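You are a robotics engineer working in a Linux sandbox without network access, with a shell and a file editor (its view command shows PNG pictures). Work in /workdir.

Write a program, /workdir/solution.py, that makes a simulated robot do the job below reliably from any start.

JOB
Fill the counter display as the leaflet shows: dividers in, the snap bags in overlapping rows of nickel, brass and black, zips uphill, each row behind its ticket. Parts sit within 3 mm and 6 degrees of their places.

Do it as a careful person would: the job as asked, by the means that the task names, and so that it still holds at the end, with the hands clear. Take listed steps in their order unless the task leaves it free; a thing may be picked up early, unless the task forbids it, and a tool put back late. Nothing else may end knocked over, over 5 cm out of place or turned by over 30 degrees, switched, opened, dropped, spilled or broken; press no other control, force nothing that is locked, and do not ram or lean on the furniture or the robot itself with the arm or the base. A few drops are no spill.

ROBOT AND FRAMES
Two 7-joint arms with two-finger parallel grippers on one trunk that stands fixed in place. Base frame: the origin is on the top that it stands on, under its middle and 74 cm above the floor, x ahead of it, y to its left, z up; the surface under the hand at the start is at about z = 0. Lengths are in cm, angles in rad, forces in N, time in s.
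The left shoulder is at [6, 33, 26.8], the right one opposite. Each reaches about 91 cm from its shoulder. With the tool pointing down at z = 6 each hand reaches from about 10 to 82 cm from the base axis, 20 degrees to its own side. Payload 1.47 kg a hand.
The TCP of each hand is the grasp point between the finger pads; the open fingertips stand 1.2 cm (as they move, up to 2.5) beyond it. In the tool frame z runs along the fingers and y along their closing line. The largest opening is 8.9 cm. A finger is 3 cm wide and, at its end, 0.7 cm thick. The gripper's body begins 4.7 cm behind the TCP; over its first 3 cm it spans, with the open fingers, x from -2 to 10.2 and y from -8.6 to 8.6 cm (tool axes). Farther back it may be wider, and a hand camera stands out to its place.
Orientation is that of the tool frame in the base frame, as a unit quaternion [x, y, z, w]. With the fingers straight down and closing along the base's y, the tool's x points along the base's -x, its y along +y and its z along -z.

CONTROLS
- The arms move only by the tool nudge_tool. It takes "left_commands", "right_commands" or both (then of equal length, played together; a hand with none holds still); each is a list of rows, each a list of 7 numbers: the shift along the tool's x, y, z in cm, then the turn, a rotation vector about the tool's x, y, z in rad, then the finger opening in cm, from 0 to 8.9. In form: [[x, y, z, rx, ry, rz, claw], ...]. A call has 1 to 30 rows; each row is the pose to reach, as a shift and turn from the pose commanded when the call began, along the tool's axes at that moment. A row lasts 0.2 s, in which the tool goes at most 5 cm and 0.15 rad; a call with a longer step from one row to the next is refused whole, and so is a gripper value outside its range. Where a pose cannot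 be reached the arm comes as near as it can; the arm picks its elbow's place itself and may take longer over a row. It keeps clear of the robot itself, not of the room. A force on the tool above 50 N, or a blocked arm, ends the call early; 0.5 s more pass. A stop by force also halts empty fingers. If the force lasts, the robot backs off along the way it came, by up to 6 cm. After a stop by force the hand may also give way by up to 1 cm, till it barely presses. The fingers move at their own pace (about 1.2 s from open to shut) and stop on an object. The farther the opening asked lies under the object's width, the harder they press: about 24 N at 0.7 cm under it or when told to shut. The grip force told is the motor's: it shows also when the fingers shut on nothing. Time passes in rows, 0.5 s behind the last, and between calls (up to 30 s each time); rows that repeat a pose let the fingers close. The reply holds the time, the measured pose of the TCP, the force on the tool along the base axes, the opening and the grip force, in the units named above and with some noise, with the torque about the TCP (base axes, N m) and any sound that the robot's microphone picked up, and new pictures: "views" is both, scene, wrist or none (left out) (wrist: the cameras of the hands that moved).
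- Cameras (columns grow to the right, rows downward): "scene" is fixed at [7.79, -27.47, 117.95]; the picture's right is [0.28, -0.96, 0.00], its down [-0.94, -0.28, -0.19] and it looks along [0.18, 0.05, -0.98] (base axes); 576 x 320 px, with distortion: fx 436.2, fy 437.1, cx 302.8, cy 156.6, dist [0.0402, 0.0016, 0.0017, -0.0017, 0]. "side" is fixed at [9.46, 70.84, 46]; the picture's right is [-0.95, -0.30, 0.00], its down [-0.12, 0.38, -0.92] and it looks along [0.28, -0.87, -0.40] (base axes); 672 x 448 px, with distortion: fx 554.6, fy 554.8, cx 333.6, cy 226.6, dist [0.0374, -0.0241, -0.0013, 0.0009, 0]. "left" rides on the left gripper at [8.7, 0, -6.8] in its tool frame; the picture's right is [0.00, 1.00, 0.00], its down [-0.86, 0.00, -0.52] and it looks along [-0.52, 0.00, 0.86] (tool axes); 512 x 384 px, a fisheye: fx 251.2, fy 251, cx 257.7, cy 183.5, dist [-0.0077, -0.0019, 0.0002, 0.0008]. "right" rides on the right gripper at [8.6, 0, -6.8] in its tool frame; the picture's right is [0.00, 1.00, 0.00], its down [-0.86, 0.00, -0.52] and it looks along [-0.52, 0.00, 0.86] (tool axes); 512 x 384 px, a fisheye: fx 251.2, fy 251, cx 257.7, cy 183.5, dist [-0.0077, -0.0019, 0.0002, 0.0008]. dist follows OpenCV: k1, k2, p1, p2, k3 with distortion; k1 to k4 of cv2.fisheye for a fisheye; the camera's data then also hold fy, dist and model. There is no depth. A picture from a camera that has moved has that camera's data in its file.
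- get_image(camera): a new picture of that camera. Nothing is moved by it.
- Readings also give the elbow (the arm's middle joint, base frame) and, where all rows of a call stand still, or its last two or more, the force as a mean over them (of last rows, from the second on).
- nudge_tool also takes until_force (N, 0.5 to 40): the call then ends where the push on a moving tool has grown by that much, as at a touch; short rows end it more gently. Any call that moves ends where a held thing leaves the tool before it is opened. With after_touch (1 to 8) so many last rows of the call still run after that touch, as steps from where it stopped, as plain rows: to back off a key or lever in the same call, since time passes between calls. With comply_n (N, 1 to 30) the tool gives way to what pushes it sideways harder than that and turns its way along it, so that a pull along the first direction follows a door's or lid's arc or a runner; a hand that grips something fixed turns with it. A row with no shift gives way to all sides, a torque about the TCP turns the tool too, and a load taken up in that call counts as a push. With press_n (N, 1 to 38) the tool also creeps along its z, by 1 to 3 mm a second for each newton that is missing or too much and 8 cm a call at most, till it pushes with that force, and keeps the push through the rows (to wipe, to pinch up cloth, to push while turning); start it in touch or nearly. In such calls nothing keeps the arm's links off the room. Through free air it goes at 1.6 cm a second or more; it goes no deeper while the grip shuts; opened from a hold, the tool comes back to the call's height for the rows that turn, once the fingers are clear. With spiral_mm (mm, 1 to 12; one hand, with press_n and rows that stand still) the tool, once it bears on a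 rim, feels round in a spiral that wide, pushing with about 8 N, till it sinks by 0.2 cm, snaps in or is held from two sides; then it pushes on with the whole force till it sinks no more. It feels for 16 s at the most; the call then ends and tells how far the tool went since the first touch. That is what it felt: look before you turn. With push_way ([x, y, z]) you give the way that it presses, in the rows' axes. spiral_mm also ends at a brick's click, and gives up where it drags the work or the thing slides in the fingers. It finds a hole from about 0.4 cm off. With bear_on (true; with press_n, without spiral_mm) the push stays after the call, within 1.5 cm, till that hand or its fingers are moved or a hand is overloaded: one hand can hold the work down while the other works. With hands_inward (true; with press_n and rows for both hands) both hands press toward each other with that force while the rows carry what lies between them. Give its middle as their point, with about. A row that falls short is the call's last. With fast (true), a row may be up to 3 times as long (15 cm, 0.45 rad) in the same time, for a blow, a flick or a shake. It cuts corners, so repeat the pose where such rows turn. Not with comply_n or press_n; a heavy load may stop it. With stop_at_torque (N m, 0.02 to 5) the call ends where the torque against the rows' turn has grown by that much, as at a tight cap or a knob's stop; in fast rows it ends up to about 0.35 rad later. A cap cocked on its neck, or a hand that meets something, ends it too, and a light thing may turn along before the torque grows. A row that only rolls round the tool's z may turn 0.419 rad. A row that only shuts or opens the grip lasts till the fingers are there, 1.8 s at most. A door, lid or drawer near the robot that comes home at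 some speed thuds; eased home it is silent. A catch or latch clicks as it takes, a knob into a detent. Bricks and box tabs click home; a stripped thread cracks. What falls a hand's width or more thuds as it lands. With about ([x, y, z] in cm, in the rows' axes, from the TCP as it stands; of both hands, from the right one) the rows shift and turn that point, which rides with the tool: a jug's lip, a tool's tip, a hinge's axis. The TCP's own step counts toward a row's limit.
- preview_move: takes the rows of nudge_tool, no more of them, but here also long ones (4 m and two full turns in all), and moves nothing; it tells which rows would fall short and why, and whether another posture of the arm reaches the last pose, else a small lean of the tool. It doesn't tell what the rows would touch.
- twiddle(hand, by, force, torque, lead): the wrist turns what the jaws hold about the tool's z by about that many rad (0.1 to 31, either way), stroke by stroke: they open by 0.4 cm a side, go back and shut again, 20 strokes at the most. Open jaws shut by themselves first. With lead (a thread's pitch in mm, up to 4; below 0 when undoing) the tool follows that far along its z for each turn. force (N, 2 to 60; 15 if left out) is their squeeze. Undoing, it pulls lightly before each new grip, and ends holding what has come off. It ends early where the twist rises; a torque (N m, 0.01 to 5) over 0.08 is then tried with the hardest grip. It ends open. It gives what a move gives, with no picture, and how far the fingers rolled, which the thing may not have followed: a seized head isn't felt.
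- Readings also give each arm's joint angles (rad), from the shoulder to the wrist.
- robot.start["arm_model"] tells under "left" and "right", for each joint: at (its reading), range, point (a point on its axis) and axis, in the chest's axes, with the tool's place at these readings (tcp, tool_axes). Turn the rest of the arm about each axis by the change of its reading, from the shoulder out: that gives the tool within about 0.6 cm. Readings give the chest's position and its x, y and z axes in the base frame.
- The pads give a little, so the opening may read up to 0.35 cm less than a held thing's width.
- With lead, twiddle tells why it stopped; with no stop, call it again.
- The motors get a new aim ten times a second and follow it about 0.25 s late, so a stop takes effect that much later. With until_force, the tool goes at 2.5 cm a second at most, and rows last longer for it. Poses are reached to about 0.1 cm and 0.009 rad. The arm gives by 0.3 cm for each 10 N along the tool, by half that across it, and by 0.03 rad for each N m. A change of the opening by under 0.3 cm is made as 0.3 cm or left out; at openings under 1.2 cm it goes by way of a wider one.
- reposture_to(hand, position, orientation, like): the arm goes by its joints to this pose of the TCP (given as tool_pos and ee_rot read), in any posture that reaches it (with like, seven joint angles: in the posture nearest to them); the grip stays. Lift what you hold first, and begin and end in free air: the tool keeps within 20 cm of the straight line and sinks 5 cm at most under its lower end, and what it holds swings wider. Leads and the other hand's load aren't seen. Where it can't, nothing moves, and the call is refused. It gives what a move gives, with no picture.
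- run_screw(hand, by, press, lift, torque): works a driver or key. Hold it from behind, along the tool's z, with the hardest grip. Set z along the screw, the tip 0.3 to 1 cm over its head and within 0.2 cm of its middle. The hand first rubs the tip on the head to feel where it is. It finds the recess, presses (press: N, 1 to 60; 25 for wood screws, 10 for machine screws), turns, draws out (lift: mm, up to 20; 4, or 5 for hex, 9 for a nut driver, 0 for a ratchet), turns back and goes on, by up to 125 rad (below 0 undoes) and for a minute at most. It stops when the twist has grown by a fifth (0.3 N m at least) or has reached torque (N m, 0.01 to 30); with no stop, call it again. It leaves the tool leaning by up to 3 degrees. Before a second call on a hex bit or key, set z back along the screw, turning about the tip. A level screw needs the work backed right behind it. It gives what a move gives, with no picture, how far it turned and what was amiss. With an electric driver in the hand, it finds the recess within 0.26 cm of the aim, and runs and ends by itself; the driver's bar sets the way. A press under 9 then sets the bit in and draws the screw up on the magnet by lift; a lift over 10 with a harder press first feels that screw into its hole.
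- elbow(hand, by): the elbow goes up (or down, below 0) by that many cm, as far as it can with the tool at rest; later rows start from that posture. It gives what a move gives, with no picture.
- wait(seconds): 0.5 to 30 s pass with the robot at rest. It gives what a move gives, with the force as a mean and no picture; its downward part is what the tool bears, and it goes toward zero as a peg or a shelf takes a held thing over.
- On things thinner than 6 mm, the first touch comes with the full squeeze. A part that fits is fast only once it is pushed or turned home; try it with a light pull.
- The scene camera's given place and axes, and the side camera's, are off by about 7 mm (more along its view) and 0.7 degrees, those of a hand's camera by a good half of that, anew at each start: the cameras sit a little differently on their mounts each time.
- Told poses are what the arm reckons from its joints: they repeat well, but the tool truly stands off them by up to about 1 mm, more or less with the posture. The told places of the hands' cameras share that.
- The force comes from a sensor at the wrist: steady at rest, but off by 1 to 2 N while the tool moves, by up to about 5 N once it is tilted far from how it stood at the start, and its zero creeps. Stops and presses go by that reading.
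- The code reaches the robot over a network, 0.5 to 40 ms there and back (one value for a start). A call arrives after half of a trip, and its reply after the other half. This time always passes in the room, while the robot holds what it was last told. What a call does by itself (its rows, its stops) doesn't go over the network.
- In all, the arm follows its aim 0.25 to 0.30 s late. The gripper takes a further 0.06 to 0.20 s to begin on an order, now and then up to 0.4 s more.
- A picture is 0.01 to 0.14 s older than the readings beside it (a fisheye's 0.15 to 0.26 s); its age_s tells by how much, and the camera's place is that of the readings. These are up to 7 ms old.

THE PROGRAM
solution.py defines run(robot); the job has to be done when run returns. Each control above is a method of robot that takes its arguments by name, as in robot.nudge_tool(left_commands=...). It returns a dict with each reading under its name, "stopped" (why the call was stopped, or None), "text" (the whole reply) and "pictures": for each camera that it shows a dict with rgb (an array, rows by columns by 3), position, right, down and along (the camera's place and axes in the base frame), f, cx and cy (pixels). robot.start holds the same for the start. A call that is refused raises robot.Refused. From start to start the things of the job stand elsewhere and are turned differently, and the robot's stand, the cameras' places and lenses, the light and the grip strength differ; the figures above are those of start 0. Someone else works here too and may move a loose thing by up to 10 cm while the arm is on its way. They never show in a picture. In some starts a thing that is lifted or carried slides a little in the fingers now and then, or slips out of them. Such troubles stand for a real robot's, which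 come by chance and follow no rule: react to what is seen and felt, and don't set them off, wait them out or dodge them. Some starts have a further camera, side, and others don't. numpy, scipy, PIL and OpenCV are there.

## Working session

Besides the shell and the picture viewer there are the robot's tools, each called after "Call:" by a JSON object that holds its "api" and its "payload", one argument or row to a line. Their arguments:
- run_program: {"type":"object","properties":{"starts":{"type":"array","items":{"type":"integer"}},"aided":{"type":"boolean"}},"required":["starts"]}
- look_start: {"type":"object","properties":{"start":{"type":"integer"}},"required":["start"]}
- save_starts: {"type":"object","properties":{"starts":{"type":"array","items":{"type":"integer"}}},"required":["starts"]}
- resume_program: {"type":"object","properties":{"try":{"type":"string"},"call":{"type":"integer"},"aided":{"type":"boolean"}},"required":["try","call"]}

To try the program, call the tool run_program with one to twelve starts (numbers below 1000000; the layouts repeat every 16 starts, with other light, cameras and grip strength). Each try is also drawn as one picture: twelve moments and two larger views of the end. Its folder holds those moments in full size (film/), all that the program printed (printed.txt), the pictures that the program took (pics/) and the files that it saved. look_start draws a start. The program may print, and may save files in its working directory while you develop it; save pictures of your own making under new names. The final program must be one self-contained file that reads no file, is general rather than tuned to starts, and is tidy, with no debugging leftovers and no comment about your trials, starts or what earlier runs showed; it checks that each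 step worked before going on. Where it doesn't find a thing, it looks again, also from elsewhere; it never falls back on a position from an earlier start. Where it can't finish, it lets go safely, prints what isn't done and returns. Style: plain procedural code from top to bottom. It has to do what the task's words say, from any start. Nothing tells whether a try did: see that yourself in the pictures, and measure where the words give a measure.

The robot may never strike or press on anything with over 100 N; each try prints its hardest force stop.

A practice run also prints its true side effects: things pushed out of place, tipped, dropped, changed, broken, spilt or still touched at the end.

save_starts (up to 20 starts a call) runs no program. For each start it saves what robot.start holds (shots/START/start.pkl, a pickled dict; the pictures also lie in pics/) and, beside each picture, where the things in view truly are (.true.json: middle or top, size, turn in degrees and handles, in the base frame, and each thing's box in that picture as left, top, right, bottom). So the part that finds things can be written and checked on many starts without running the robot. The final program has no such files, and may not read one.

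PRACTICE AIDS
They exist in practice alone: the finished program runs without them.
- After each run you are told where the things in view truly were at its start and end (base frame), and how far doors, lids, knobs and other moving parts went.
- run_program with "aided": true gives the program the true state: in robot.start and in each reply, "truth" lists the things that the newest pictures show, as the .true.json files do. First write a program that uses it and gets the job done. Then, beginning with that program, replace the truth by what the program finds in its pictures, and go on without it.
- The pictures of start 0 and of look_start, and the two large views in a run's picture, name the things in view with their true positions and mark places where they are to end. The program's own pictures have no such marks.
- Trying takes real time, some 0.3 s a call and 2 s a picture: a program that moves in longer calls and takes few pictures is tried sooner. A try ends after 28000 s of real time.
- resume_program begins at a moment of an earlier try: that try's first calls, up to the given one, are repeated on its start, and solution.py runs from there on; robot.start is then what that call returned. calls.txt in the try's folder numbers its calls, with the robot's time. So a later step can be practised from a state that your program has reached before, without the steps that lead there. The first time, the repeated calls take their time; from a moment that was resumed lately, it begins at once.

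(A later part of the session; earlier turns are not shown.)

```bash
cd /workdir; cat dev/p4_see.py
```

```text
# ---------------------------------------------------------------- finding things in pictures

# Layers of a picture: four measures, then colour classes that run from 0 to 1.
LIGHT, HAZE, TINT, GLARE, BLUE, YELLOW, GREY, WOOD, WHITE, DARK = range(10)


def ramp(values, low, high):
    return np.clip((values - low) / (high - low), 0, 1)


def layers(view):
    """The picture's colours, judged against the table's wood so that light and colour cast drop out."""
    if 'layers' not in view:
        rgb = cv2.GaussianBlur(view['rgb'].astype(np.float32), (0, 0), 0.6)
        tint = np.log((rgb[..., 2] + 6) / (rgb[..., 0] + 6))
        lit = (open_pixels(view) > 0) & (rgb.sum(2) > 120) & (rgb.max(2) < 250)
        counts, bins = np.histogram(tint[lit], 70, (-1.0, -0.3))
        likely = ndimage.gaussian_filter1d(counts + 1.0, 3) * np.exp(-((bins[1:] + 0.6) / 0.2) ** 2)
        tint -= bins[np.argmax(likely)]
        table = rgb[lit & (np.abs(tint) < 0.06)]
        wood = np.median(table, axis=0) if len(table) > 200 else np.array([155.0, 124.0, 84.0])
        haze = rgb[..., 2] / wood[2] - rgb[..., 0] / wood[0]
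        grey = ramp(tint, 0.15, 0.35) * ramp(tint, 0.85, 0.7)
        yellow = ndimage.grey_closing(ramp(haze, -0.02, -0.12) * ramp(tint, -0.05, -0.25), 5)
        glare = cv2.GaussianBlur((view['rgb'][..., 0] / wood[0]) ** 2.2, (0, 0), 0.6)
        light = 0.7 * np.sqrt(rgb.sum(2) / wood.sum())
        dark = ndimage.grey_closing(ramp(light, 0.58, 0.3) * ramp(tint, -0.2, -0.06), 5)
        view['layers'] = np.array([light, 0.5 * haze, 0.4 * tint, 0.3 * glare, ramp(tint, 0.8, 0.95), yellow, grey,
                                   ramp(np.abs(tint), 0.3, 0.17), ramp(haze, 0.1, 0.5) * grey, dark], np.float32)
    return view['layers']


def values_at(view, layer, points):
    """A layer's values at points of the room; nan where the picture doesn't show them."""
    pixels = project(view, points)
    return np.where(sample(open_pixels(view), pixels) > 0.99, sample(layers(view)[layer], pixels), np.nan)


def pattern(*groups):
    """A template from groups of (points, layer, weight of the whole group)."""
    return (np.vstack([g[0] for g in groups]), np.concatenate([[g[1]] * len(g[0]) for g in groups]),
            np.concatenate([[g[2] / len(g[0])] * len(g[0]) for g in groups]))


def outline(half_x, half_y, z, step):
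    xs, ys = (np.linspace(-h, h, int(2 * h / step) + 2) for h in (half_x, half_y))
    return np.r_[corners(xs, (-half_y, half_y), (z,)), corners((-half_x, half_x), ys[1:-1], (z,))]


def search(views, template, frame, reach, cell, yaws, blockers=(), count=1, spacing=3.0):
    """The best places and turns of a template in a frame's plane, within reach of its origin, as (score, pose)."""
    points, kinds, weights = template
    pad = int(np.hypot(points[:, 0], points[:, 1]).max() / cell) + 2
    xs, ys = (cell * np.arange(-int(r / cell) - pad, int(r / cell) + pad + 1) for r in np.broadcast_to(reach, 2))
    coarse = apply(frame, np.stack(np.broadcast_arrays(xs[::4, None], ys[None, ::4], 2.0), -1))
    clear = [cv2.resize((~hidden(v['camera'][0], coarse, blockers)).astype(np.float32), (len(ys), len(xs)))
             for v in views]
    maps = {}
    for z in np.unique(points[:, 2]):
        grid = apply(frame, np.stack(np.broadcast_arrays(xs[:, None], ys[None, :], z), -1))
        totals, shares = dict.fromkeys(kinds[points[:, 2] == z], 0.0), 0.003
        for view, free in zip(views, clear):
            pixels = project(view, grid).astype(np.float32)
            nearness = (30 / np.linalg.norm(grid - view['camera'][0], axis=-1)) ** 3
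            share = (sample(open_pixels(view), pixels) * free * nearness).astype(np.float32)
            shares = shares + share
            for kind in totals:
                totals[kind] = totals[kind] + share * sample(layers(view)[kind], pixels)
        maps.update({(z, kind): total / shares for kind, total in totals.items()})
    rows, cols = len(xs) - 2 * pad, len(ys) - 2 * pad
    best, best_yaw = np.full((rows, cols), -9.0, np.float32), np.zeros((rows, cols))
    for yaw in yaws:
        score = np.zeros((rows, cols), np.float32)
        steps = (points @ turn(Z, yaw).T / cell).round().astype(int) + pad
        for (i, j, _), z, kind, weight in zip(steps, points[:, 2], kinds, weights):
            score += np.float32(weight) * maps[z, kind][i:i + rows, j:j + cols]
        best_yaw[score > best] = yaw
        best = np.maximum(best, score)
    found = []
    for _ in range(count):
        i, j = np.unravel_index(np.argmax(best), best.shape)
        found.append((float(best[i, j]), chain(frame, flat_pose(xs[pad + i], ys[pad + j], best_yaw[i, j]))))
        best[np.hypot(np.arange(rows)[:, None] - i, np.arange(cols) - j) * cell < spacing] = -9
    return found


def degrees(low, high, step):
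    return np.radians(np.arange(low, high + step / 2, step))


def edge(a, b, across, layer, pieces, band=0.0, seen_from=(0, 0, 0)):
    """A straight edge that is brighter toward across or, with band, a dark (below 0: bright) stripe that half wide."""
    ends = np.linspace(a, b, pieces + 1)
    return np.array([[*ends[i], *ends[i + 1], *across, *seen_from, layer, band] for i in range(pieces)], float)


def measure(view, pose, edges, reach, blockers):
    """Where a picture shows the edges: their middles, the pixels found, the pixel normals and the contrasts."""
    middle, eye = (edges[:, :3] + edges[:, 3:6]) / 2, view['camera'][0]
    facing = (((apply(invert(pose), eye) - middle) * edges[:, 9:12]).sum(1) > 1.3) | ~edges[:, 9:12].any(1)
    points = apply(pose, np.linspace(edges[:, :3], edges[:, 3:6], 7, axis=1))
    line = project(view, points)
    seen = (sample(open_pixels(view), line) > 0.99) & ~hidden(eye, points, blockers)
    along = line[:, -1] - line[:, 0]
    length = np.linalg.norm(along, axis=1)
    normal = along[:, ::-1] * [-1, 1] / (length[:, None] + 1e-9)
    scale = ((project(view, apply(pose, middle + 0.1 * edges[:, 6:9])) - line[:, 3]) * normal).sum(1) / 0.1
    use = facing & seen[:, 1:-1].all(1) & (length > 0.8) & (np.abs(scale) > 2.5)
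    if not use.any():
        return np.zeros((0, 3)), np.zeros((0, 2)), np.zeros((0, 2)), np.zeros(0)
    line, normal = line[use], (normal * np.sign(scale)[:, None])[use]
    used, layer = np.unique(edges[use, 12].astype(int), return_inverse=True)
    band, index = edges[use, 13], np.arange(use.sum())
    half, steps = np.maximum(np.abs(scale[use] * band), 0.9), np.arange(-reach, reach + 0.01, 0.25)
    image = np.dstack(layers(view)[used])

    def rise_at(offset, sign):
        ends = []
        for side in (1, -1):
            spots = line[:, :, None] + (steps + offset[:, None] + side)[:, None, :, None] * normal[:, None, None]
            spots = spots.astype(np.float32).reshape(len(index), -1, 2)
            values = cv2.remap(image, spots[..., 0], spots[..., 1], cv2.INTER_CUBIC, borderMode=cv2.BORDER_REPLICATE)
            ends.append(values.reshape(len(index), 7, len(steps), -1).mean(1))
        return sign[:, None] * (ends[0] - ends[1])[index, :, layer]

    stripe = (rise_at(half, np.sign(band)) + rise_at(-half, -np.sign(band))) / 2
    response = np.where(band[:, None] == 0, rise_at(0 * half, np.ones(len(index))), stripe)
    top = np.argmax(response, 1)
    k = np.clip(top, 1, len(steps) - 2)
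    before, peak, after = (response[index, k + d] for d in (-1, 0, 1))
    offset = steps[k] + 0.25 * np.clip((before - after) / (2 * (before - 2 * peak + after) - 1e-9), -1, 1)
    return middle[use], line[:, 3] + offset[:, None] * normal, normal, np.where(top == k, peak, 0)


def fit(views, first, edges, reaches, slack, blockers=(), own=()):
    """Fit a thing's edges to pictures; slack is how far each of its six coordinates is likely to be off.

    Returns the pose, the share of the edges in sight that agree with it, and their number."""
    values, slack, pose = np.zeros(6), np.array(slack, float), first

    def misses(values):
        pose = chain(first, (values[:3], rotmat(values[3:])))
        return pose, np.concatenate([((project(view, apply(pose, middle)) - pixel) * normal).sum(1)
                                     for view, (middle, pixel, normal, _) in zip(views, found)])

    def cost(values):
        miss = misses(values)[1][strong] / width
        return np.r_[np.sign(miss) * np.sqrt(np.log1p(miss ** 2)) * max(width / 0.3, 1), values / slack]

    for reach in reaches:
        found = [measure(view, pose, edges, reach, [*blockers, *(placed(pose, s) for s in own)]) for view in views]
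        strong, width = np.concatenate([f[3] for f in found]) > 0.025, reach / 5
        if strong.sum() < 3:
            return pose, 0.0, 0
        values = least_squares(cost, values, x_scale=slack, max_nfev=10).x
        pose, miss = misses(values)
    agree = strong & (np.abs(miss) < 1)
    return pose, agree.mean(), int(agree.sum())


# ---------------------------------------------------------------- the display and the leaflets

def ramp_z(tier, y):
    return FLOOR_Z + (y - RAMP_Y[tier]) * np.tan(SLOPE)


def display_edges():
    rows = []
    for side in (-1, 1):
        x = side * SLOT_X
        for tier, (near, far, pieces) in enumerate([(-7, -3.9, 3), (-1.2, 1.9, 3), (4.6, 10.2, 5)]):
            rows.append(edge([x, near, ramp_z(tier, near)], [x, far, ramp_z(tier, far)], X, LIGHT, pieces, 0.205))
        rows.append(edge([side * 12.56, -9, 3.32], [side * 12.56, 8, 3.32], -side * X, HAZE, 10, 0, -side * X))
    for x in LANE_X.values():
        for tier, y in enumerate(STRIP_Y):
            z = ramp_z(tier, y)
            rows.append(edge([x - 3.3, y, z], [x + 3.3, y, z], [0, -0.93, -0.37], LIGHT, 4))
        mouth = np.array([x, POCKET_Y, POCKET_Z])
        rows.append(edge(mouth - 2.6 * X, mouth + 2.6 * X, Y, LIGHT, 4, 0.24))
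        rows.append(edge(mouth + [-3.2, -0.68, 0], mouth + [3.2, -0.68, 0], Y, HAZE, 4, 0, 5 * Y))
        for end in (-X, X):
            rows.append(edge(mouth + 3.11 * end - 0.12 * Y, mouth + 3.11 * end + 0.12 * Y, end, LIGHT, 1))
            rows.append(edge(mouth + 3.57 * end - 0.5 * Y, mouth + 3.57 * end + 0.5 * Y, -end, LIGHT, 1, 0, end / 3))
    rows.append(edge([-12, 11.38, 4.51], [12, 11.38, 4.51], -Y, HAZE, 12, 0, -Y))
    rows.append(edge([-12, -11.35, 0], [12, -11.35, 0], Z, HAZE, 12, 0, -Y))
    return np.vstack(rows)


def display_solids():
    boxes = [((-12.45, 12.45), (-11.3, 11.3), (0, 0.35)), ((-12.45, 12.45), (11.1, 11.3), (0, 4.45)),
             ((-12.45, 12.45), (-9.5, -9.3), (0, 2.6)), ((-12.45, -12.25), (-9.5, 11.3), (0, 3.25)),
             ((12.25, 12.45), (-9.5, 11.3), (0, 3.25))]
    ramps = [[[x, y, z] for x in (-12.2, 12.2) for y in RAMP_Y[k:k + 2] for z in (0, ramp_z(k, y) - 0.05)]
             for k in range(3)]
    return [solid(corners(*box)) for box in boxes] + [solid(np.array(points)) for points in ramps]


DISPLAY_EDGES, DISPLAY_SOLIDS = display_edges(), display_solids()
DISPLAY_PATTERN = pattern((outline(11.7, 10.4, 3.0, 2.0), BLUE, 1), (outline(13.6, 12.4, 3.0, 2.0), BLUE, -1))
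LEAFLET = solid(np.array([[x, y, z] for x in (-22.5, 22.5) for y, z in ((-10.7, 0), (4.5, 27.5), (10, 0))]))
LEAFLET_PATTERN = pattern(
    (corners(np.linspace(-20, 20, 15), (-8.8,), (0.5,)), WOOD, -0.4),
    (np.array([[x, -9.4 + 0.553 * z, z] for x in (-20, -10, 0, 10, 20) for z in (4, 9, 16, 24)]), WOOD, -0.6),
    (corners(np.linspace(-20, 20, 15), (-10.8,), (0.5,)), WOOD, 0.6),
    (np.array([[x, -9.4 + 0.553 * z, z] for x in (-22.2, 22.2) for z in (0.5, 4, 9)]), WOOD, 0.4))
FLAT = (1, 1, 0.1, 0.003, 0.003, 0.1)
FREE = (1, 1, 0.5, 0.02, 0.02, 0.1)


def fit_display(st, view, guess, reaches, slack=FLAT, blockers=()):
    """The display's pose and how well it agrees with the picture."""
    contents = [placed(spot, part['solid']) for part, spot in st['done']]
    pose, share, count = fit([view], guess, DISPLAY_EDGES, reaches, slack, [*st['stand'], *blockers],
                             DISPLAY_SOLIDS + contents)
    return pose, share if count >= 12 else 0.0


def spot_display(st, view, centre, blockers=()):
    """Search a picture for the display, as it last stood or turned any way. Returns its pose, or None."""
    found = search([view], DISPLAY_PATTERN, flat_pose(*centre[:2], 0), 16, 0.3, degrees(0, 178, 2), (), 3, 1.5)
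    reach = np.clip(250 / np.linalg.norm(view['camera'][0] - centre), 6, 12)
    rounds = [[turned(rough, k * np.pi / 2) for k in range(4)] for score, rough in found if score > 0.3]
    for roughs in rounds + [[st['display']]] * bool(st['display']):
        fits = [fit_display(st, view, rough, (reach, reach, 4, 2), FREE, blockers) for rough in roughs]
        pose, share = max(fits, key=lambda f: f[1])
        if share > 0.7:
            return pose
    return None


def level(pose):
    return flat_pose(*pose[0][:2], yaw_of(pose[1]))


def calibrate(st, hand, sightings):
    """Work out a hand camera's mounting error from the display's poses in several pictures."""
    seen = [(view['told'], chain(invert(view['camera']), pose)) for view, pose in sightings]

    def misses(values):
        mount, display = (values[:3], rotmat(values[3:6])), invert(flat_pose(*values[6:]))
        gaps = [chain(display, chain(chain(told, mount), local)) for told, local in seen]
        return np.concatenate([values[:3] / 0.3, values[3:6] / 0.006, values[9:] / 0.05]
                              + [np.r_[shift / 0.06, rotvec(rot) / 0.003] for shift, rot in gaps])

    last = sightings[-1][1]
    values = least_squares(misses, np.r_[np.zeros(6), last[0][:2], yaw_of(last[1]), 0], loss='soft_l1', f_scale=3).x
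    st['mount'][hand], st['display'] = values[:6], flat_pose(*values[6:9])


# ---------------------------------------------------------------- the parts

COLOUR = {'nickel': GREY, 'brass': YELLOW, 'black': GREY}
PILE_INSIDE = np.r_[outline(1.9, 2.5, 1.0, 0.8), outline(0.9, 1.3, 1.0, 1.2)]
PILE_AROUND = outline(2.9, 3.5, 1.0, 0.8)
PILE_RIM = {colour: pattern(*[(outline(2.3 + d, 2.93 + d, 0.9, 0.3), colour, -0.5 * np.sign(d))
                              for d in (-0.3, -0.12, 0.12, 0.3)]) for colour in (GREY, YELLOW)}
FLAP_INSIDE = np.r_[corners(np.linspace(-2, 2, 11), (4.8,), (0.9,)), corners((-2.2, 2.2), np.r_[3.5:4.8:5j], (0.9,))]
FLAP_AROUND = np.r_[corners(np.linspace(-2, 2, 11), (5.6,), (0.9,)), corners((-2.95, 2.95), np.r_[3.5:4.8:5j], (0.9,))]
DIVIDER_TOP = np.r_[corners(np.r_[-9.6:-2.6:8j, 2.6:9.6:8j], (0,), (3.2,)), corners(np.r_[-1.2:1.2:4j], (0,), (5.0,))]
DIVIDER_ENDS = np.vstack([edge([10 * end, -0.08, 3.2], [10 * end, 0.08, 3.2], -end * X, GLARE, 1) for end in (-1, 1)])
TICKET_FACE = corners(np.linspace(-2.6, 2.6, 7), (0,), (2.4, 3.1, 3.8))
TICKET_AROUND = np.r_[corners(np.linspace(-2.6, 2.6, 5), (-1.2, 1.2), (3.1,)), corners((-3.7, 3.7), (0,), (2.4, 3.1, 3.8))]


def top_edges(stretches, band):
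    """The top of an upright plate as a stripe seen from above, from its stretches as (from, to, height)."""
    return np.vstack([edge([a, 0, z], [b, 0, z], Y, LIGHT, round((b - a) / 1.1), band) for a, b, z in stretches])


def grip_on(heading, pitch, tip, reach=2.35):
    """The tool's pose in a part's frame, from the lowest point of the fingertips."""
    rot = tool_down(heading, pitch)
    return np.array(tip, float) + 1.5 * abs(np.sin(pitch)) * Z - reach * rot[:, 2], rot


def lying(rim, colour, middle, span, pinches):
    """A plate that lies on its face, in a frame with y toward its top edge and z out of that face."""
    starts = np.c_[rim, np.zeros(len(rim))]
    ways = np.roll(starts, -1, 0) - starts
    edges = np.vstack([edge(start + 0.05 * way, start + 0.95 * way, np.cross(Z, way) / length, colour, round(length / 1.1))
                       for start, way, length in zip(starts, ways, np.linalg.norm(ways, axis=1))])
    border, inward = (edges[:, :3] + edges[:, 3:6]) / 2, edges[:, 6:9]
    return {'pattern': pattern((border + 0.7 * inward, colour, 1), (border - 0.7 * inward, colour, -1)), 'edges': edges,
            'yaws': degrees(0, 356, 4), 'upright': (-middle * Y, turn(X, -np.pi / 2)), 'span': span, 'pinches': pinches}


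def divider():
    top = np.vstack([top_edges([(-9.7, -2.6, 3.2), (-1.3, 1.3, 5.0), (2.6, 9.7, 3.2)], -0.15)]
                    + 5 * [edge([10 * end, -0.08, 3.2], [10 * end, 0.08, 3.2], -end * X, LIGHT, 1) for end in (-1, 1)])
    sides = [edge([3 * end, 0.15 * side, 3.2], [9.7 * end, 0.15 * side, 3.2], -side * Y, GLARE, 10)
             for end in (-1, 1) for side in (-1, 1)]
    beside = np.r_[DIVIDER_TOP + 0.9 * Y, DIVIDER_TOP - 0.9 * Y]
    within, beyond = (corners((-b, -a, a, b), (0,), (3.2,)) for a, b in ((9.4, 9.8), (10.3, 10.8)))
    rim = [(-10, -1.45), (10, -1.45), (10, 1.45), (2.3, 1.45), (1.6, 3.25), (-1.6, 3.25), (-2.3, 1.45), (-10, 1.45)]
    pinches = [(abs(x) / 8, grip_on(heading, 0, (x, 0, -0.6), fingertip(2.8)))
               for x in (-8, -5.5, 5.5, 8) for heading in (0, np.pi)]
    return {'name': 'divider', 'kind': 'divider', 'finish': None, 'fallen': lying(rim, WHITE, 1.8, 2.8, pinches),
            'pattern': pattern((DIVIDER_TOP, WHITE, 0.8), (beside, WHITE, -1.2), (within, WHITE, 0.5), (beyond, WHITE, -0.5)),
            'yaws': degrees(0, 178, 2), 'look': (21, -0.45, (0.35, -0.35)),
            'edges': top, 'top edges': top, 'held edges': np.vstack(sides + 7 * [DIVIDER_ENDS]), 'seen from above': X + Y,
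            'grips': [(4 * abs(pitch), grip_on(heading, pitch, (0.7 * np.cos(heading), 0, 2.95)))
                      for heading in (0, np.pi) for pitch in (0, -0.2, 0.2, -0.4)],
            'open': 2.0, 'shut': 0.0, 'widths': (0.245, 0.42), 'release': 1.4, 'camera floor': 6.2, 'lead': 0, 'aside': 0,
            'way in': ((-0.2, 5.3), (-0.2, 4.5), (-0.2, 2.9), (0.08, 2.9), (0.03, -0.15)), 'allowed': 0.7, 'top': 5.0,
            'tries': ((0, 0), (0.15, 0), (-0.15, 0), (0, 0.1), (0, -0.1), (0.3, 0), (-0.3, 0)),
            'points': corners(np.linspace(-10, 10, 7), (0,), (0.4, 3.2)),
            'solid': solid(np.r_[corners((-10, 10), (-0.35, 0.35), (0.4, 3.3)),
                                 corners((-1.7, 1.7), (-0.35, 0.35), (5.1,))])}


def ticket(finish):
    """Each finish has a layer in which it stands out from the wood, as brighter (1) or darker (-1)."""
    colour, layer, sign = {'nickel': (GREY, TINT, 1), 'brass': (YELLOW, HAZE, -1), 'black': (DARK, LIGHT, -1)}[finish]
    rim = [edge([3.03 * end, 0, 1.8], [3.03 * end, 0, 3.9], -sign * end * X, layer, 3) for end in (-1, 1)]
    rim.append(edge([-2.8, 0, 4.13], [2.8, 0, 4.13], -sign * Z, layer, 5))
    held = []
    for end in (-X, X):
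        held += [edge(3 * end + 0.7 * Z, 3 * end + 3.7 * Z, Y, layer, 3, -0.1 * sign, end),
                 edge(3 * end + [0, -0.05, 0.4], 3 * end + [0, 0.05, 0.4], -sign * end, layer, 1, 0, 4 * end),
                 edge(0.2 * end + 4 * Z, 2.8 * end + 4 * Z, Y, layer, 4, -0.1 * sign),
                 edge(3 * end + [0, -0.05, 4], 3 * end + [0, 0.05, 4], -sign * end, layer, 1, 0, -4 * end)]
    pinches = [(side + 1, grip_on(side * np.pi / 2, 0, (0, -1.1, -0.6), fingertip(6.0))) for side in (-1, 1)]
    return {'name': finish + ' ticket', 'kind': 'ticket', 'finish': finish,
            'fallen': lying([(-3, -1.83), (3, -1.83), (3, 1.83), (-3, 1.83)], colour, 2.2, 6.0, pinches),
            'pattern': pattern((TICKET_FACE, colour, 1), (TICKET_AROUND, colour, -1.2)),
            'yaws': degrees(0, 175, 5), 'look': (20, 0.25, (1.25, 1.57, 1.9)),
            'edges': np.vstack(rim), 'held edges': np.vstack(held), 'seen from above': 0 * Y,
            'top edges': top_edges([(-2.7, 2.7, 4.0)], 0.1 if finish == 'black' else -0.1),
            'grips': [(3 * abs(pitch), grip_on(heading, pitch, (2.4 * np.cos(heading) * -pitch, 0, 2.1)))
                      for heading in (0, np.pi) for pitch in (0, -0.25, 0.25, -0.5, 0.5, -0.7)],
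            'open': 2.0, 'shut': 0.0, 'widths': (0.12, 0.255), 'release': 1.3, 'camera floor': 5.6, 'lead': 0, 'aside': -1.6,
            'way in': ((-1.6, 4.0), (0, 1.8), (0, -0.1)), 'allowed': 0.55, 'top': 4.0, 'tries': ((0, 0), (0.2, 0), (-0.2, 0)),
            'points': corners((-3, 0, 3), (0,), (0.4, 4.0)),
            'solid': solid(corners((-3.3, 3.3), (-0.4, 0.4), (0.4, 4.1)))}


def bag(finish, tier=0):
    """Beside the dividers' tabs, the fingers must lean toward the bag's foot for the knuckles to stay clear."""
    colour = COLOUR[finish]
    leans = (0.19, 0.36, 0.52) if tier else (0.19, 0.36, 0.52, 0.75, 0)
    pinches = [(abs(y) + 2 * abs(skew), grip_on(side * np.pi / 2 + skew, 0, (0, y, -0.7), fingertip(4.8)))
               for side in (1, -1) for y in (0, -1.3, 1.3) for skew in (0, -0.3, 0.3)]
    return {'name': finish + ' bag', 'kind': 'bag', 'finish': finish,
            'fallen': {'pattern': pattern((PILE_INSIDE - Z, colour, 1), (PILE_AROUND - Z, colour, -1)),
                       'yaws': degrees(0, 170, 10), 'span': 4.8, 'pinches': pinches},
            'pattern': pattern((PILE_INSIDE, colour, 1), (PILE_AROUND, colour, -1)),
            'yaws': degrees(0, 170, 10), 'look': (18, -0.45, (0.8, 1.57, 2.35)),
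            'grips': [(12 * (lean - 0.19) ** 2, grip_on(side * np.pi / 2, -side * lean, (0, 0, 0.25), 2.3))
                      for side in (1, -1) for lean in leans],
            'open': 6.8, 'shut': 4.15, 'widths': (4.35, 5.4), 'release': 5.4, 'camera floor': 6.2, 'lead': 1.0, 'aside': 0,
            'seen from above': X, 'points': corners((-2.6, 2.6), (-3.3, 1, 5.5), (0, 1.8)),
            'solid': solid(corners((-2.6, 2.6), (-3.3, 3.6), (-0.1, 1.8)))}


def shine(views, pose, inside, around, percentile):
    """How bright a part is against what lies around it."""
    ratios = []
    for view in views:
        part, rest = (values_at(view, LIGHT, apply(pose, points)) for points in (inside, around))
        if np.isfinite(part).mean() > 0.6 and np.isfinite(rest).mean() > 0.3:
            ratios.append((np.nanpercentile(part, percentile) / np.nanmedian(rest)) ** 2)
    return np.median(ratios) if ratios else np.nan


def wrong_finish(part, views, pose):
    """Nickel and black share a tint; they differ in brightness."""
    if part['finish'] not in ('nickel', 'black'):
        return False
    if part['kind'] == 'bag':
        bright = shine(views, pose, PILE_INSIDE, outline(3.1, 3.7, 1.0, 0.8), 70) / 0.68
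    else:
        bright = shine(views, pose, TICKET_FACE, TICKET_AROUND, 50) / 0.42
    return bright < 1 if part['finish'] == 'nickel' else bright > 1


def flap(view, pose):
    """How clearly the clear film of a zip flap stands out beyond the pile's +y end."""
    steps = values_at(view, HAZE, apply(pose, FLAP_INSIDE)) - values_at(view, HAZE, apply(pose, FLAP_AROUND))
    return np.nanmedian(steps) if np.isfinite(steps).sum() > 7 else np.nan


def headline(views, pose):
    """How much ink a lying ticket has where its big word belongs."""
    band = apply(pose, corners(np.linspace(-2.3, 2.3, 40), np.linspace(0.6, 1.25, 5), (0,)))
    inks = [values_at(view, LIGHT, band) for view in views]
    return sum(np.nanstd(ink) for ink in inks if np.isfinite(ink).mean() > 0.5)


def fit_pile(view, part, rough, reach, swing_degrees):
    """A pile's exact pose near a rough one, as (score, pose)."""
    yaws = degrees(-swing_degrees, swing_degrees, 1.0)
    return search([view], PILE_RIM[COLOUR[part['finish']]], rough, reach, 0.05, yaws)[0]
```

```bash
cd /workdir; sed -n 1,380p dev/p5_job.py
```

```text
# ---------------------------------------------------------------- looking around

SWEEP = ((0, 0), (4, 28), (4, -28), (-14, 36), (-14, -36), (18, -34), (18, 30), (-16, 0))
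ZONE = 52.0
HOVER = 7.5
MOST_FAILURES = 16


def look_any(st, target, distance, headings=None, pitch=-0.45):
    return (look(st, st['main'], target, distance, headings, pitch)
            or look(st, other(st['main']), target, distance, headings, pitch))


def sweep(st, distance, offsets):
    """Pictures of the table around the display."""
    views = [look_any(st, st['display'][0] + [*offset, 0], distance) for offset in offsets]
    return [view for view in views if view]


def find_display(st):
    """Find the display roughly with the fixed camera, then exactly from above. Returns that view."""
    for attempt in range(3):
        scene = make_view(st['robot'].get_image(camera='scene')['pictures']['scene'])
        found = search([scene], DISPLAY_PATTERN, flat_pose(40, 0, 0), (40, 100), 0.7, degrees(0, 175, 5), (), 2, 15)
        places = [pose[0] for score, pose in found if score > 0.15]
        if attempt == 2:
            places += [np.array([32.0, y, 0]) for y in (0, -25, 25, -50, 50, -75, 75)]
        for place in places:
            st['main'] = min(HANDS, key=lambda h: apart(place, st['arms'][h]['base']))
            view = look(st, st['main'], place, 42)
            pose = view and spot_display(st, view, place)
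            if pose:
                st['display'] = level(pose)
                return view
        take_over(st, HANDS[attempt % 2])
        park(st, HANDS[attempt % 2])
    raise Setback('the display is nowhere to be seen')


def calibrate_hand(st, hand):
    """Picture the display from all sides, to learn how a hand's camera sits on its mount."""
    sightings = []
    for quarter in range(4):
        headings = yaw_of(st['display'][1]) + quarter * np.pi / 2 + np.array([-0.4, 0.4])
        view = look(st, hand, st['display'][0] + 2 * Z, 25, headings, -0.1)
        pose = view and spot_display(st, view, st['display'][0])
        if pose:
            sightings = [s for s in sightings if apart(s[1][0], pose[0]) < 1.5] + [(view, pose)]
            st['display'] = level(pose)
    if len(sightings) < 2:
        st['hands'] = [other(hand)]
        raise Setback(f"the {hand} hand's camera can't make out the display")
    calibrate(st, hand, sightings)
    note('calibrated', hand, len(sightings), st['mount'][hand], st['display'][0], np.degrees(yaw_of(st['display'][1])))  #dbg
    st['calibrated'].append(hand)
    return [view for view, _ in sightings]


def survey(st):
    """Map the table from high up, then calibrate the camera of the hand that is nearer to the display.

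    Whatever lies beyond the mapped zone counts as tall."""
    for hand in HANDS:
        rise(st, hand, HIGH)
    views = [find_display(st), *sweep(st, 44, SWEEP[1:3])]
    beyond = flat_pose(65, st['display'][0][1], 0)
    for score, rough in search(views, LEAFLET_PATTERN, beyond, (20, 40), 0.7, degrees(-150, -30, 3)):
        note('leaflet %.2f' % score, rough[0], np.degrees(yaw_of(rough[1])))  #dbg
        if score > 0.55:
            exact = search(views, LEAFLET_PATTERN, rough, 2, 0.25, degrees(-4, 4, 1))[0][1]
            st['tall'].append(placed(exact, LEAFLET))
    st['tall'] += [solid(corners((20, 100), beyond[0][1] + side * np.array([ZONE + 3, 160]), (0, 28))) for side in (-1, 1)]
    st['surveyed'] = True
    views += calibrate_hand(st, st['main'])
    st['views'] = [remount(view, st['mount'][view['hand']]) for view in views]


def is_loose(st, pose, views):
    """Whether a place lies on the open table, near the display and with bare wood around it."""
    local = apply(invert(st['display']), pose[0])
    wood = np.concatenate([values_at(view, WOOD, apply(pose, outline(4.6, 4.6, 0.3, 1.0))) for view in views])
    return ((abs(local[0]) > 13 or abs(local[1]) > 12) and abs(pose[0][1] - st['display'][0][1]) < ZONE
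            and clearance(pose[0] + Z, tall_solids(st)) > 0.3 and (wood > 0.5).sum() > 0.4 * np.isfinite(wood).sum())


def candidates(st, part, views, centre, reach, count):
    """Places on the open table that look like the part, as (score, pose), the best first."""
    found = search(views, part['pattern'], flat_pose(*centre[:2], 0), reach, 0.2, part['yaws'], tall_solids(st), count)
    found = [(score - 0.3 * wrong_finish(part, views, pose), pose) for score, pose in found if is_loose(st, pose, views)]
    return sorted([f for f in found if f[0] > 0.42], key=lambda f: -f[0])


def guesses(st, part):
    """Likely places of a part: from the first pictures of the table, then from new ones."""
    taken = [placed(pose, kind['solid']) for kind, pose in st['emptied']]
    found = [f for f in candidates(st, part, st['views'], st['display'][0], (36, ZONE), 24)
             if clearance(f[1][0] + Z, taken) > 0.8]
    note('guesses', part['name'], ['%.2f (%.0f,%.0f)' % (s, *p[0][:2]) for s, p in found[:5]])  #dbg
    yield from [pose for kind, pose in st['emptied'][::-1] if kind['kind'] == part['kind'] == 'ticket'][:1]
    found = [(score - 0.12 * (clearance(pose[0] + Z, st['stand'][:2]) < 13), pose)
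             for score, pose in found[:3] if score > 0.7 * found[0][0]]
    yield from [pose for _, pose in sorted(found, key=lambda f: -f[0])]
    for offset in SWEEP:
        for view in sweep(st, 34, [offset]):
            found = candidates(st, part, [view], view['camera'][0], 26, 12)
            note('sweep', offset, ['%.2f (%.0f,%.0f)' % (s, *p[0][:2]) for s, p in found[:5]])  #dbg
            yield from [pose for _, pose in found[:2]]


def refine(part, view, rough, edges):
    """A standing or lying part's exact pose near a rough one, or None if it isn't there."""
    if part['kind'] == 'bag':
        score, pose = fit_pile(view, part, rough, 0.9, 12)
        note('  pile %.2f' % score, pose[0], truth_error(part, pose))  #dbg
        return pose if score > 0.18 else None
    pose, share, count = fit([view], rough, part[edges], (6, 4, 2), (0.5, 0.5, 0.03, 0.002, 0.002, 0.05))
    note('  plate %.2f %d' % (share, count), pose[0], truth_error(part, pose))  #dbg
    least_share, least_count = (0.55, 3) if edges == 'top edges' else (0.7, 6)
    return level(pose) if share >= least_share and count >= least_count else None


def recognise(st, part, view, near):
    """The exact pose of such a part in a picture, near the given place if there are several, or None."""
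    for _, rough in sorted(candidates(st, part, [view], near, 16, 10), key=lambda f: apart(f[1][0], near) / 40 - f[0])[:3]:
        rough = search([view], part['pattern'], rough, 0.6, 0.1, degrees(-6, 6, 1.5))[0][1]
        pose = refine(part, view, rough, 'edges')
        if pose and not wrong_finish(part, [view], pose):
            return pose
    return None


def inspect(st, part, guess):
    """Look closely at a likely place. Returns the part's pose, with a bag's zip toward +y, or None."""
    distance, pitch, slants = part['look']
    used = []
    for _ in range(4):
        headings = [yaw_of(guess[1]) + half + slant for half in (0, np.pi) for slant in slants]
        headings = [h for h in headings if all(abs(wrap(h - u)) > 0.15 for u in used)]
        view = look_any(st, guess[0] + 2 * Z, distance, headings, pitch) or look_any(st, guess[0] + Z, distance + 7)
        pose = view and recognise(st, part, view, guess[0])
        if pose is None:
            return None
        if apart(pose[0], guess[0]) < 4 and abs(wrap(yaw_of(pose[1]) - yaw_of(guess[1]), np.pi)) < 0.5:
            if part['kind'] != 'bag':
                return pose
            ahead, behind = flap(view, pose), flap(view, turned(pose, np.pi))
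            note('  flap %.3f %.3f shine %.2f' % (ahead, behind, shine([view], pose, PILE_INSIDE, outline(3.1, 3.7, 1.0, 0.8), 70)))  #dbg
            if max(ahead, behind) > 0.012 and max(ahead, behind) > 2.5 * min(ahead, behind):
                return pose if ahead > behind else turned(pose, np.pi)
            used.append(np.arctan2(-view['tool'][1][1, 0], -view['tool'][1][0, 0]))
        guess = pose
    return None


def track_display(st, view, blockers=(), trust=1.0):
    """Bring the display's pose up to date from a picture. Returns whether the picture showed it."""
    pose, share = fit_display(st, view, level(st['display']), (7, 4, 2), FLAT, blockers)
    if share < 0.65:
        pose = spot_display(st, view, st['display'][0], blockers)
    note('  display %.2f' % share, pose and pose[0], pose and np.degrees(yaw_of(pose[1])).round(2))  #dbg
    if pose is None:
        return False
    change = pose[0] - st['display'][0]
    st['display'] = shifted(pose, (trust - 1) * change) if np.linalg.norm(change) < 0.3 else pose
    return True


def bare(view, pose):
    """What share of the table under and around a bag at this pose is bare in the picture."""
    wood = values_at(view, WOOD, apply(pose, corners(np.r_[-4.5:4.5:10j], np.r_[-4:6:11j], (0.9,))))
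    return np.nan_to_num(wood, nan=0.7).mean()


# ---------------------------------------------------------------- picking and placing

def reach_for(st, hand, pose, gap, floor):
    """Postures in which the hand can come straight down to the pose with its camera above the floor's height."""
    refused = [hand == h and np.linalg.norm(pose[0] - p[0]) < 1.5 and np.linalg.norm(rotvec(pose[1].T @ p[1])) < 0.12
               for h, p in st['refused']]
    if any(refused) or apply(pose, [10.2, 0, -5.9])[2] < floor:
        return []
    return postures(st, hand, [shifted(pose, HOVER * Z), pose], gap)


def choose(st, part, source, targets, hands=None):
    """The easiest way to take a part to one of the targets, as (hand, grip, postures at the source, target)."""
    best, least = None, np.inf
    ways = [(penalty + 3 * (hand != st['main']), hand, grip)
            for hand in hands or st['hands'] for penalty, grip in part['grips']]
    for penalty, hand, grip in sorted(ways, key=lambda w: w[0]):
        if penalty > least:
            break
        picks = reach_for(st, hand, chain(source, grip), part['open'], part['camera floor'])
        for extra, target in targets:
            if not picks or penalty + picks[0][0] + extra > least:
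                continue
            puts = reach_for(st, hand, chain(chain(st['display'], target), grip), part['release'], 5.3)
            for pick, put in ((a, b) for a in picks for b in puts):
                cost = penalty + extra + pick[0] + put[0] + effort(pick[1], put[1])
                if cost < least:
                    best, least = (hand, grip, [(p[0] + (p is not pick), p[1]) for p in picks], target), cost
    return best


def approach(st, hand, pose, options, aside=0):
    """Bring the hand over a pose that it can come down to. A pose that the robot won't take isn't chosen again."""
    if not (travel(st, hand, shifted(pose, HOVER * Z + aside), options) and can_slide(st, hand, pose)):
        st['refused'].append((hand, pose))
        raise Setback(f"the {hand} hand can't get there")


def lower(st, hand, goal, force):
    """Go down gently till something firm is in the way. Returns how far the hand stays above the goal."""
    short = np.inf
    for _ in range(4):
        arrived = slide(st, hand, goal, 0.4, until_force=force)
        before, short = short, st['aim'][hand][0][2] - goal[0][2]
        note('  lower short %.2f' % short, st['now'][hand + '_contact_force']) if not arrived else 0  #dbg
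        if arrived or short < 0.3 or before - short < 0.25:
            break
    return short


def let_go(st, hand, gap):
    """Open the fingers and draw the hand up."""
    st['load'] = None
    set_gap(st, hand, gap)
    rise(st, hand, st['aim'][hand][0][2] + HOVER + 1, 1.5)


def held_pose(part, view, hold):
    """A plate's pose in the hand as the picture shows it; it may have slid down."""
    expected = chain(view['tool'], hold)
    for sag in (2.0, 0.02):
        pose, share, count = fit([view], expected, part['held edges'], (9, 5, 3, 2), (0.4, 0.1, sag, 0.003, 0.003, 0.02))
        if -1.8 < pose[0][2] - expected[0][2] < -0.4:
            break
    note('  held %.2f %d' % (share, count), chain(invert(expected), pose)[0], np.degrees(rotvec(chain(invert(expected), pose)[1])), view['gap'], 'TRUE', truth_held(part, expected))  #dbg
    note('  end', measure(view, pose, DIVIDER_ENDS, 2, ())[3]) if part['kind'] == 'divider' else 0  #dbg
    if part['kind'] == 'divider' and part['failures'] < 2:
        if share < 0.45 or (measure(view, pose, DIVIDER_ENDS, 2, ())[3] < 0.06).any():
            raise Setback("the divider doesn't sit straight in the fingers")
    return chain(invert(view['tool']), pose) if share >= 0.6 else hold


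def grasp(st, part, hand):
    """Shut the fingers. Returns whether they hold something as thick as the part."""
    return part['widths'][0] < set_gap(st, hand, part['shut']) < part['widths'][1]


def take_up(st, part, hand, points, back):
    """Take note of the load in a hand, and of the tool's pose at which it can be put back."""
    gap = gap_now(st, hand)
    st['load'], st['dropped'] = {**part, 'from': back, 'points': points, 'least gap': gap - min(0.3, gap / 2)}, None


def lift(st, hand):
    here = st['aim'][hand]
    slide(st, hand, shifted(here, 1.5 * Z), 0.5)
    rise(st, hand, here[0][2] + HOVER + 0.5)


def pick(st, part, source, plan):
    """Grasp and lift a part, every other time with the fingers less wide. Returns its pose in the hand."""
    hand, grip, options, _ = plan
    opening = part['release'] + 0.3 if part['failures'] % 2 else part['open']
    take_over(st, hand)
    set_gap(st, hand, opening)
    approach(st, hand, chain(source, grip), options)
    seen = refine(part, snap(st, hand), source, 'top edges')
    if seen and apart(seen[0], source[0]) < 0.85:
        shift, rot = chain(invert(source), seen if hand in st['calibrated'] else source)
        source = chain(source, (shift * part['seen from above'], rot if part['kind'] == 'divider' else np.eye(3)))
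    elif part['failures'] < 2:
        raise Setback(f"the {part['name']} is no longer where it was")
    at, hold = chain(source, grip), invert(grip)
    if lower(st, hand, at, 5) > 0.6 or not grasp(st, part, hand):
        note('  missed', gap_now(st, hand))  #dbg
        let_go(st, hand, opening)
        raise Setback(f"the fingers missed the {part['name']}")
    note('  gripped', gap_now(st, hand), st['now'][hand + '_grip_force'], st['now'][hand + '_contact_force'])  #dbg
    st['emptied'].append((part, source))
    take_up(st, part, hand, apply(hold, part['points']), at)
    lift(st, hand)
    return hold


def hover(st, part, hand, hold, target, heights=()):
    """Hold a part over its target and picture both, then from the lower heights. Returns the tool's pose at the target."""
    heights, at = list(heights), chain(chain(st['display'], target), invert(hold))
    for round_number in range(len(heights) + 4):
        over, here = shifted(at, st['display'][1] @ [0, part['aside'], 0]), st['aim'][hand]
        if clearance(apply(over, hand_points(0.0)), st['stand']) < 0.5:
            over = at
        if apart(over[0], here[0]) > 1.8 or np.linalg.norm(rotvec(at[1].T @ here[1])) > 0.1:
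            rise(st, hand, at[0][2] + HOVER)
            approach(st, hand, at, reach_for(st, hand, at, part['release'], 0), over[0] - at[0])
        elif heights:
            slide(st, hand, shifted(over, heights.pop(0) * Z), 1.5)
        elif round_number:
            return at
        view = snap(st, hand)
        seen = hold if part['kind'] == 'bag' else held_pose(part, view, hold)
        load = placed(chain(view['tool'], seen), part['solid'])
        if not track_display(st, view, [load], 0.5 if part['kind'] == 'bag' else 1.0):
            raise Setback('the display is out of sight')
        seat = apply(st['display'], target[0]), level(st['display'])[1] @ target[1]
        at = chain(seat, invert(seen))
    raise Setback('the display keeps moving')


def feel_for_slot(st, hand):
    """Let the hand feel its way round on a rim until the ticket sinks into the slot."""
    still = [[0, 0, 0, 0, 0, 0, st['gap'][hand]]] * 2
    reply = st['robot'].nudge_tool(**{hand + '_commands': still}, press_n=6, spiral_mm=5,
                                   push_way=(-st['aim'][hand][1][2]).tolist())
    note('  spiral', pose_now({'now': reply}, hand)[0] - pose_now(st, hand)[0], reply['time_s'] - st['now']['time_s'])  #dbg
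    settle(st, hand, reply, pose_now(st, hand))


def press_home(st, part, hand, target):
    """Let go of a plate and press on its top with one fingertip. Returns how far it stands too high."""
    here = st['aim'][hand]
    tips = apply(here, hand_points(0.0))[:, 2].min()
    if tips < WALL_Z:
        slide(st, hand, shifted(here, (WALL_Z - tips) * Z), 0.3)
    aside = 0.35 * here[1][:, 1] * np.sign(here[1][:, 1] @ (here[0] - st['arms'][hand]['base']))
    top = shifted(here, (target[0][2] + part['top'] - tips) * Z)
    st['load'] = None
    set_gap(st, hand, part['release'])
    rise(st, hand, top[0][2] + 1.6, 1.0)
    set_gap(st, hand, 0.0)
    slide(st, hand, shifted(top, aside + 0.9 * Z), 0.4)
    high = lower(st, hand, shifted(top, aside - 0.8 * Z), 4) - 0.8
    note('  stands high by %.2f' % high)  #dbg
    slide(st, hand, shifted(top, (2.0 + max(high, 0)) * Z), 1.0)
    if high < -0.45:
        st['dropped'] = flat_pose(*here[0][:2], 0)
        raise Setback(f"the {part['name']} has fallen over")
    return high


def insert(st, part, hand, hold, target):
    """Lower a plate into its slot, a little to one side after another if it catches."""
    for shift in part['tries']:
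        at = hover(st, part, hand, hold, chain(target, ([*shift, 0], np.eye(3))), [part['way in'][0][1]])
        *way, seat = [shifted(at, st['display'][1] @ [0, back, height]) for back, height in part['way in']]
        if all(lower(st, hand, goal, 3.5) < 0.4 for goal in way[1:]):
            if lower(st, hand, seat, 3.5) > part['allowed'] and part['kind'] == 'ticket':
                feel_for_slot(st, hand)
            held, load = st['aim'][hand], st['load']
            if held[0][2] - seat[0][2] < part['allowed']:
                if press_home(st, part, hand, target) < 0.35:
                    return
                set_gap(st, hand, part['release'])
                lower(st, hand, held, 4)
                set_gap(st, hand, part['shut'])
                st['load'] = load
        note('  insert failed', shift)  #dbg
        rise(st, hand, way[0][0][2], 0.5)
    raise Setback(f"the {part['name']} won't go into its slot")


def deliver(st, part, hand, hold, target):
    if part['kind'] == 'bag':
        at = hover(st, part, hand, hold, target)
        if not slide(st, hand, shifted(at, 4 * Z), 1.5) or lower(st, hand, at, 4) > 1.5:
            raise Setback(f"something is in the way of the {part['name']}")
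        let_go(st, hand, part['release'])
    else:
        insert(st, part, hand, hold, target)
        rise(st, hand, st['aim'][hand][0][2] + HOVER - 2)


def set_down(st, hand, pose):
    """Put the load down with the tool at the pose or, if the hand can't get there, right below it."""
    load = st['load']
    rise(st, hand, pose[0][2] + HOVER)
    if not travel(st, hand, shifted(pose, HOVER * Z), reach_for(st, hand, pose, load['release'], 0)):
        pose = shifted(st['aim'][hand], (pose[0][2] - st['aim'][hand][0][2]) * Z)
```

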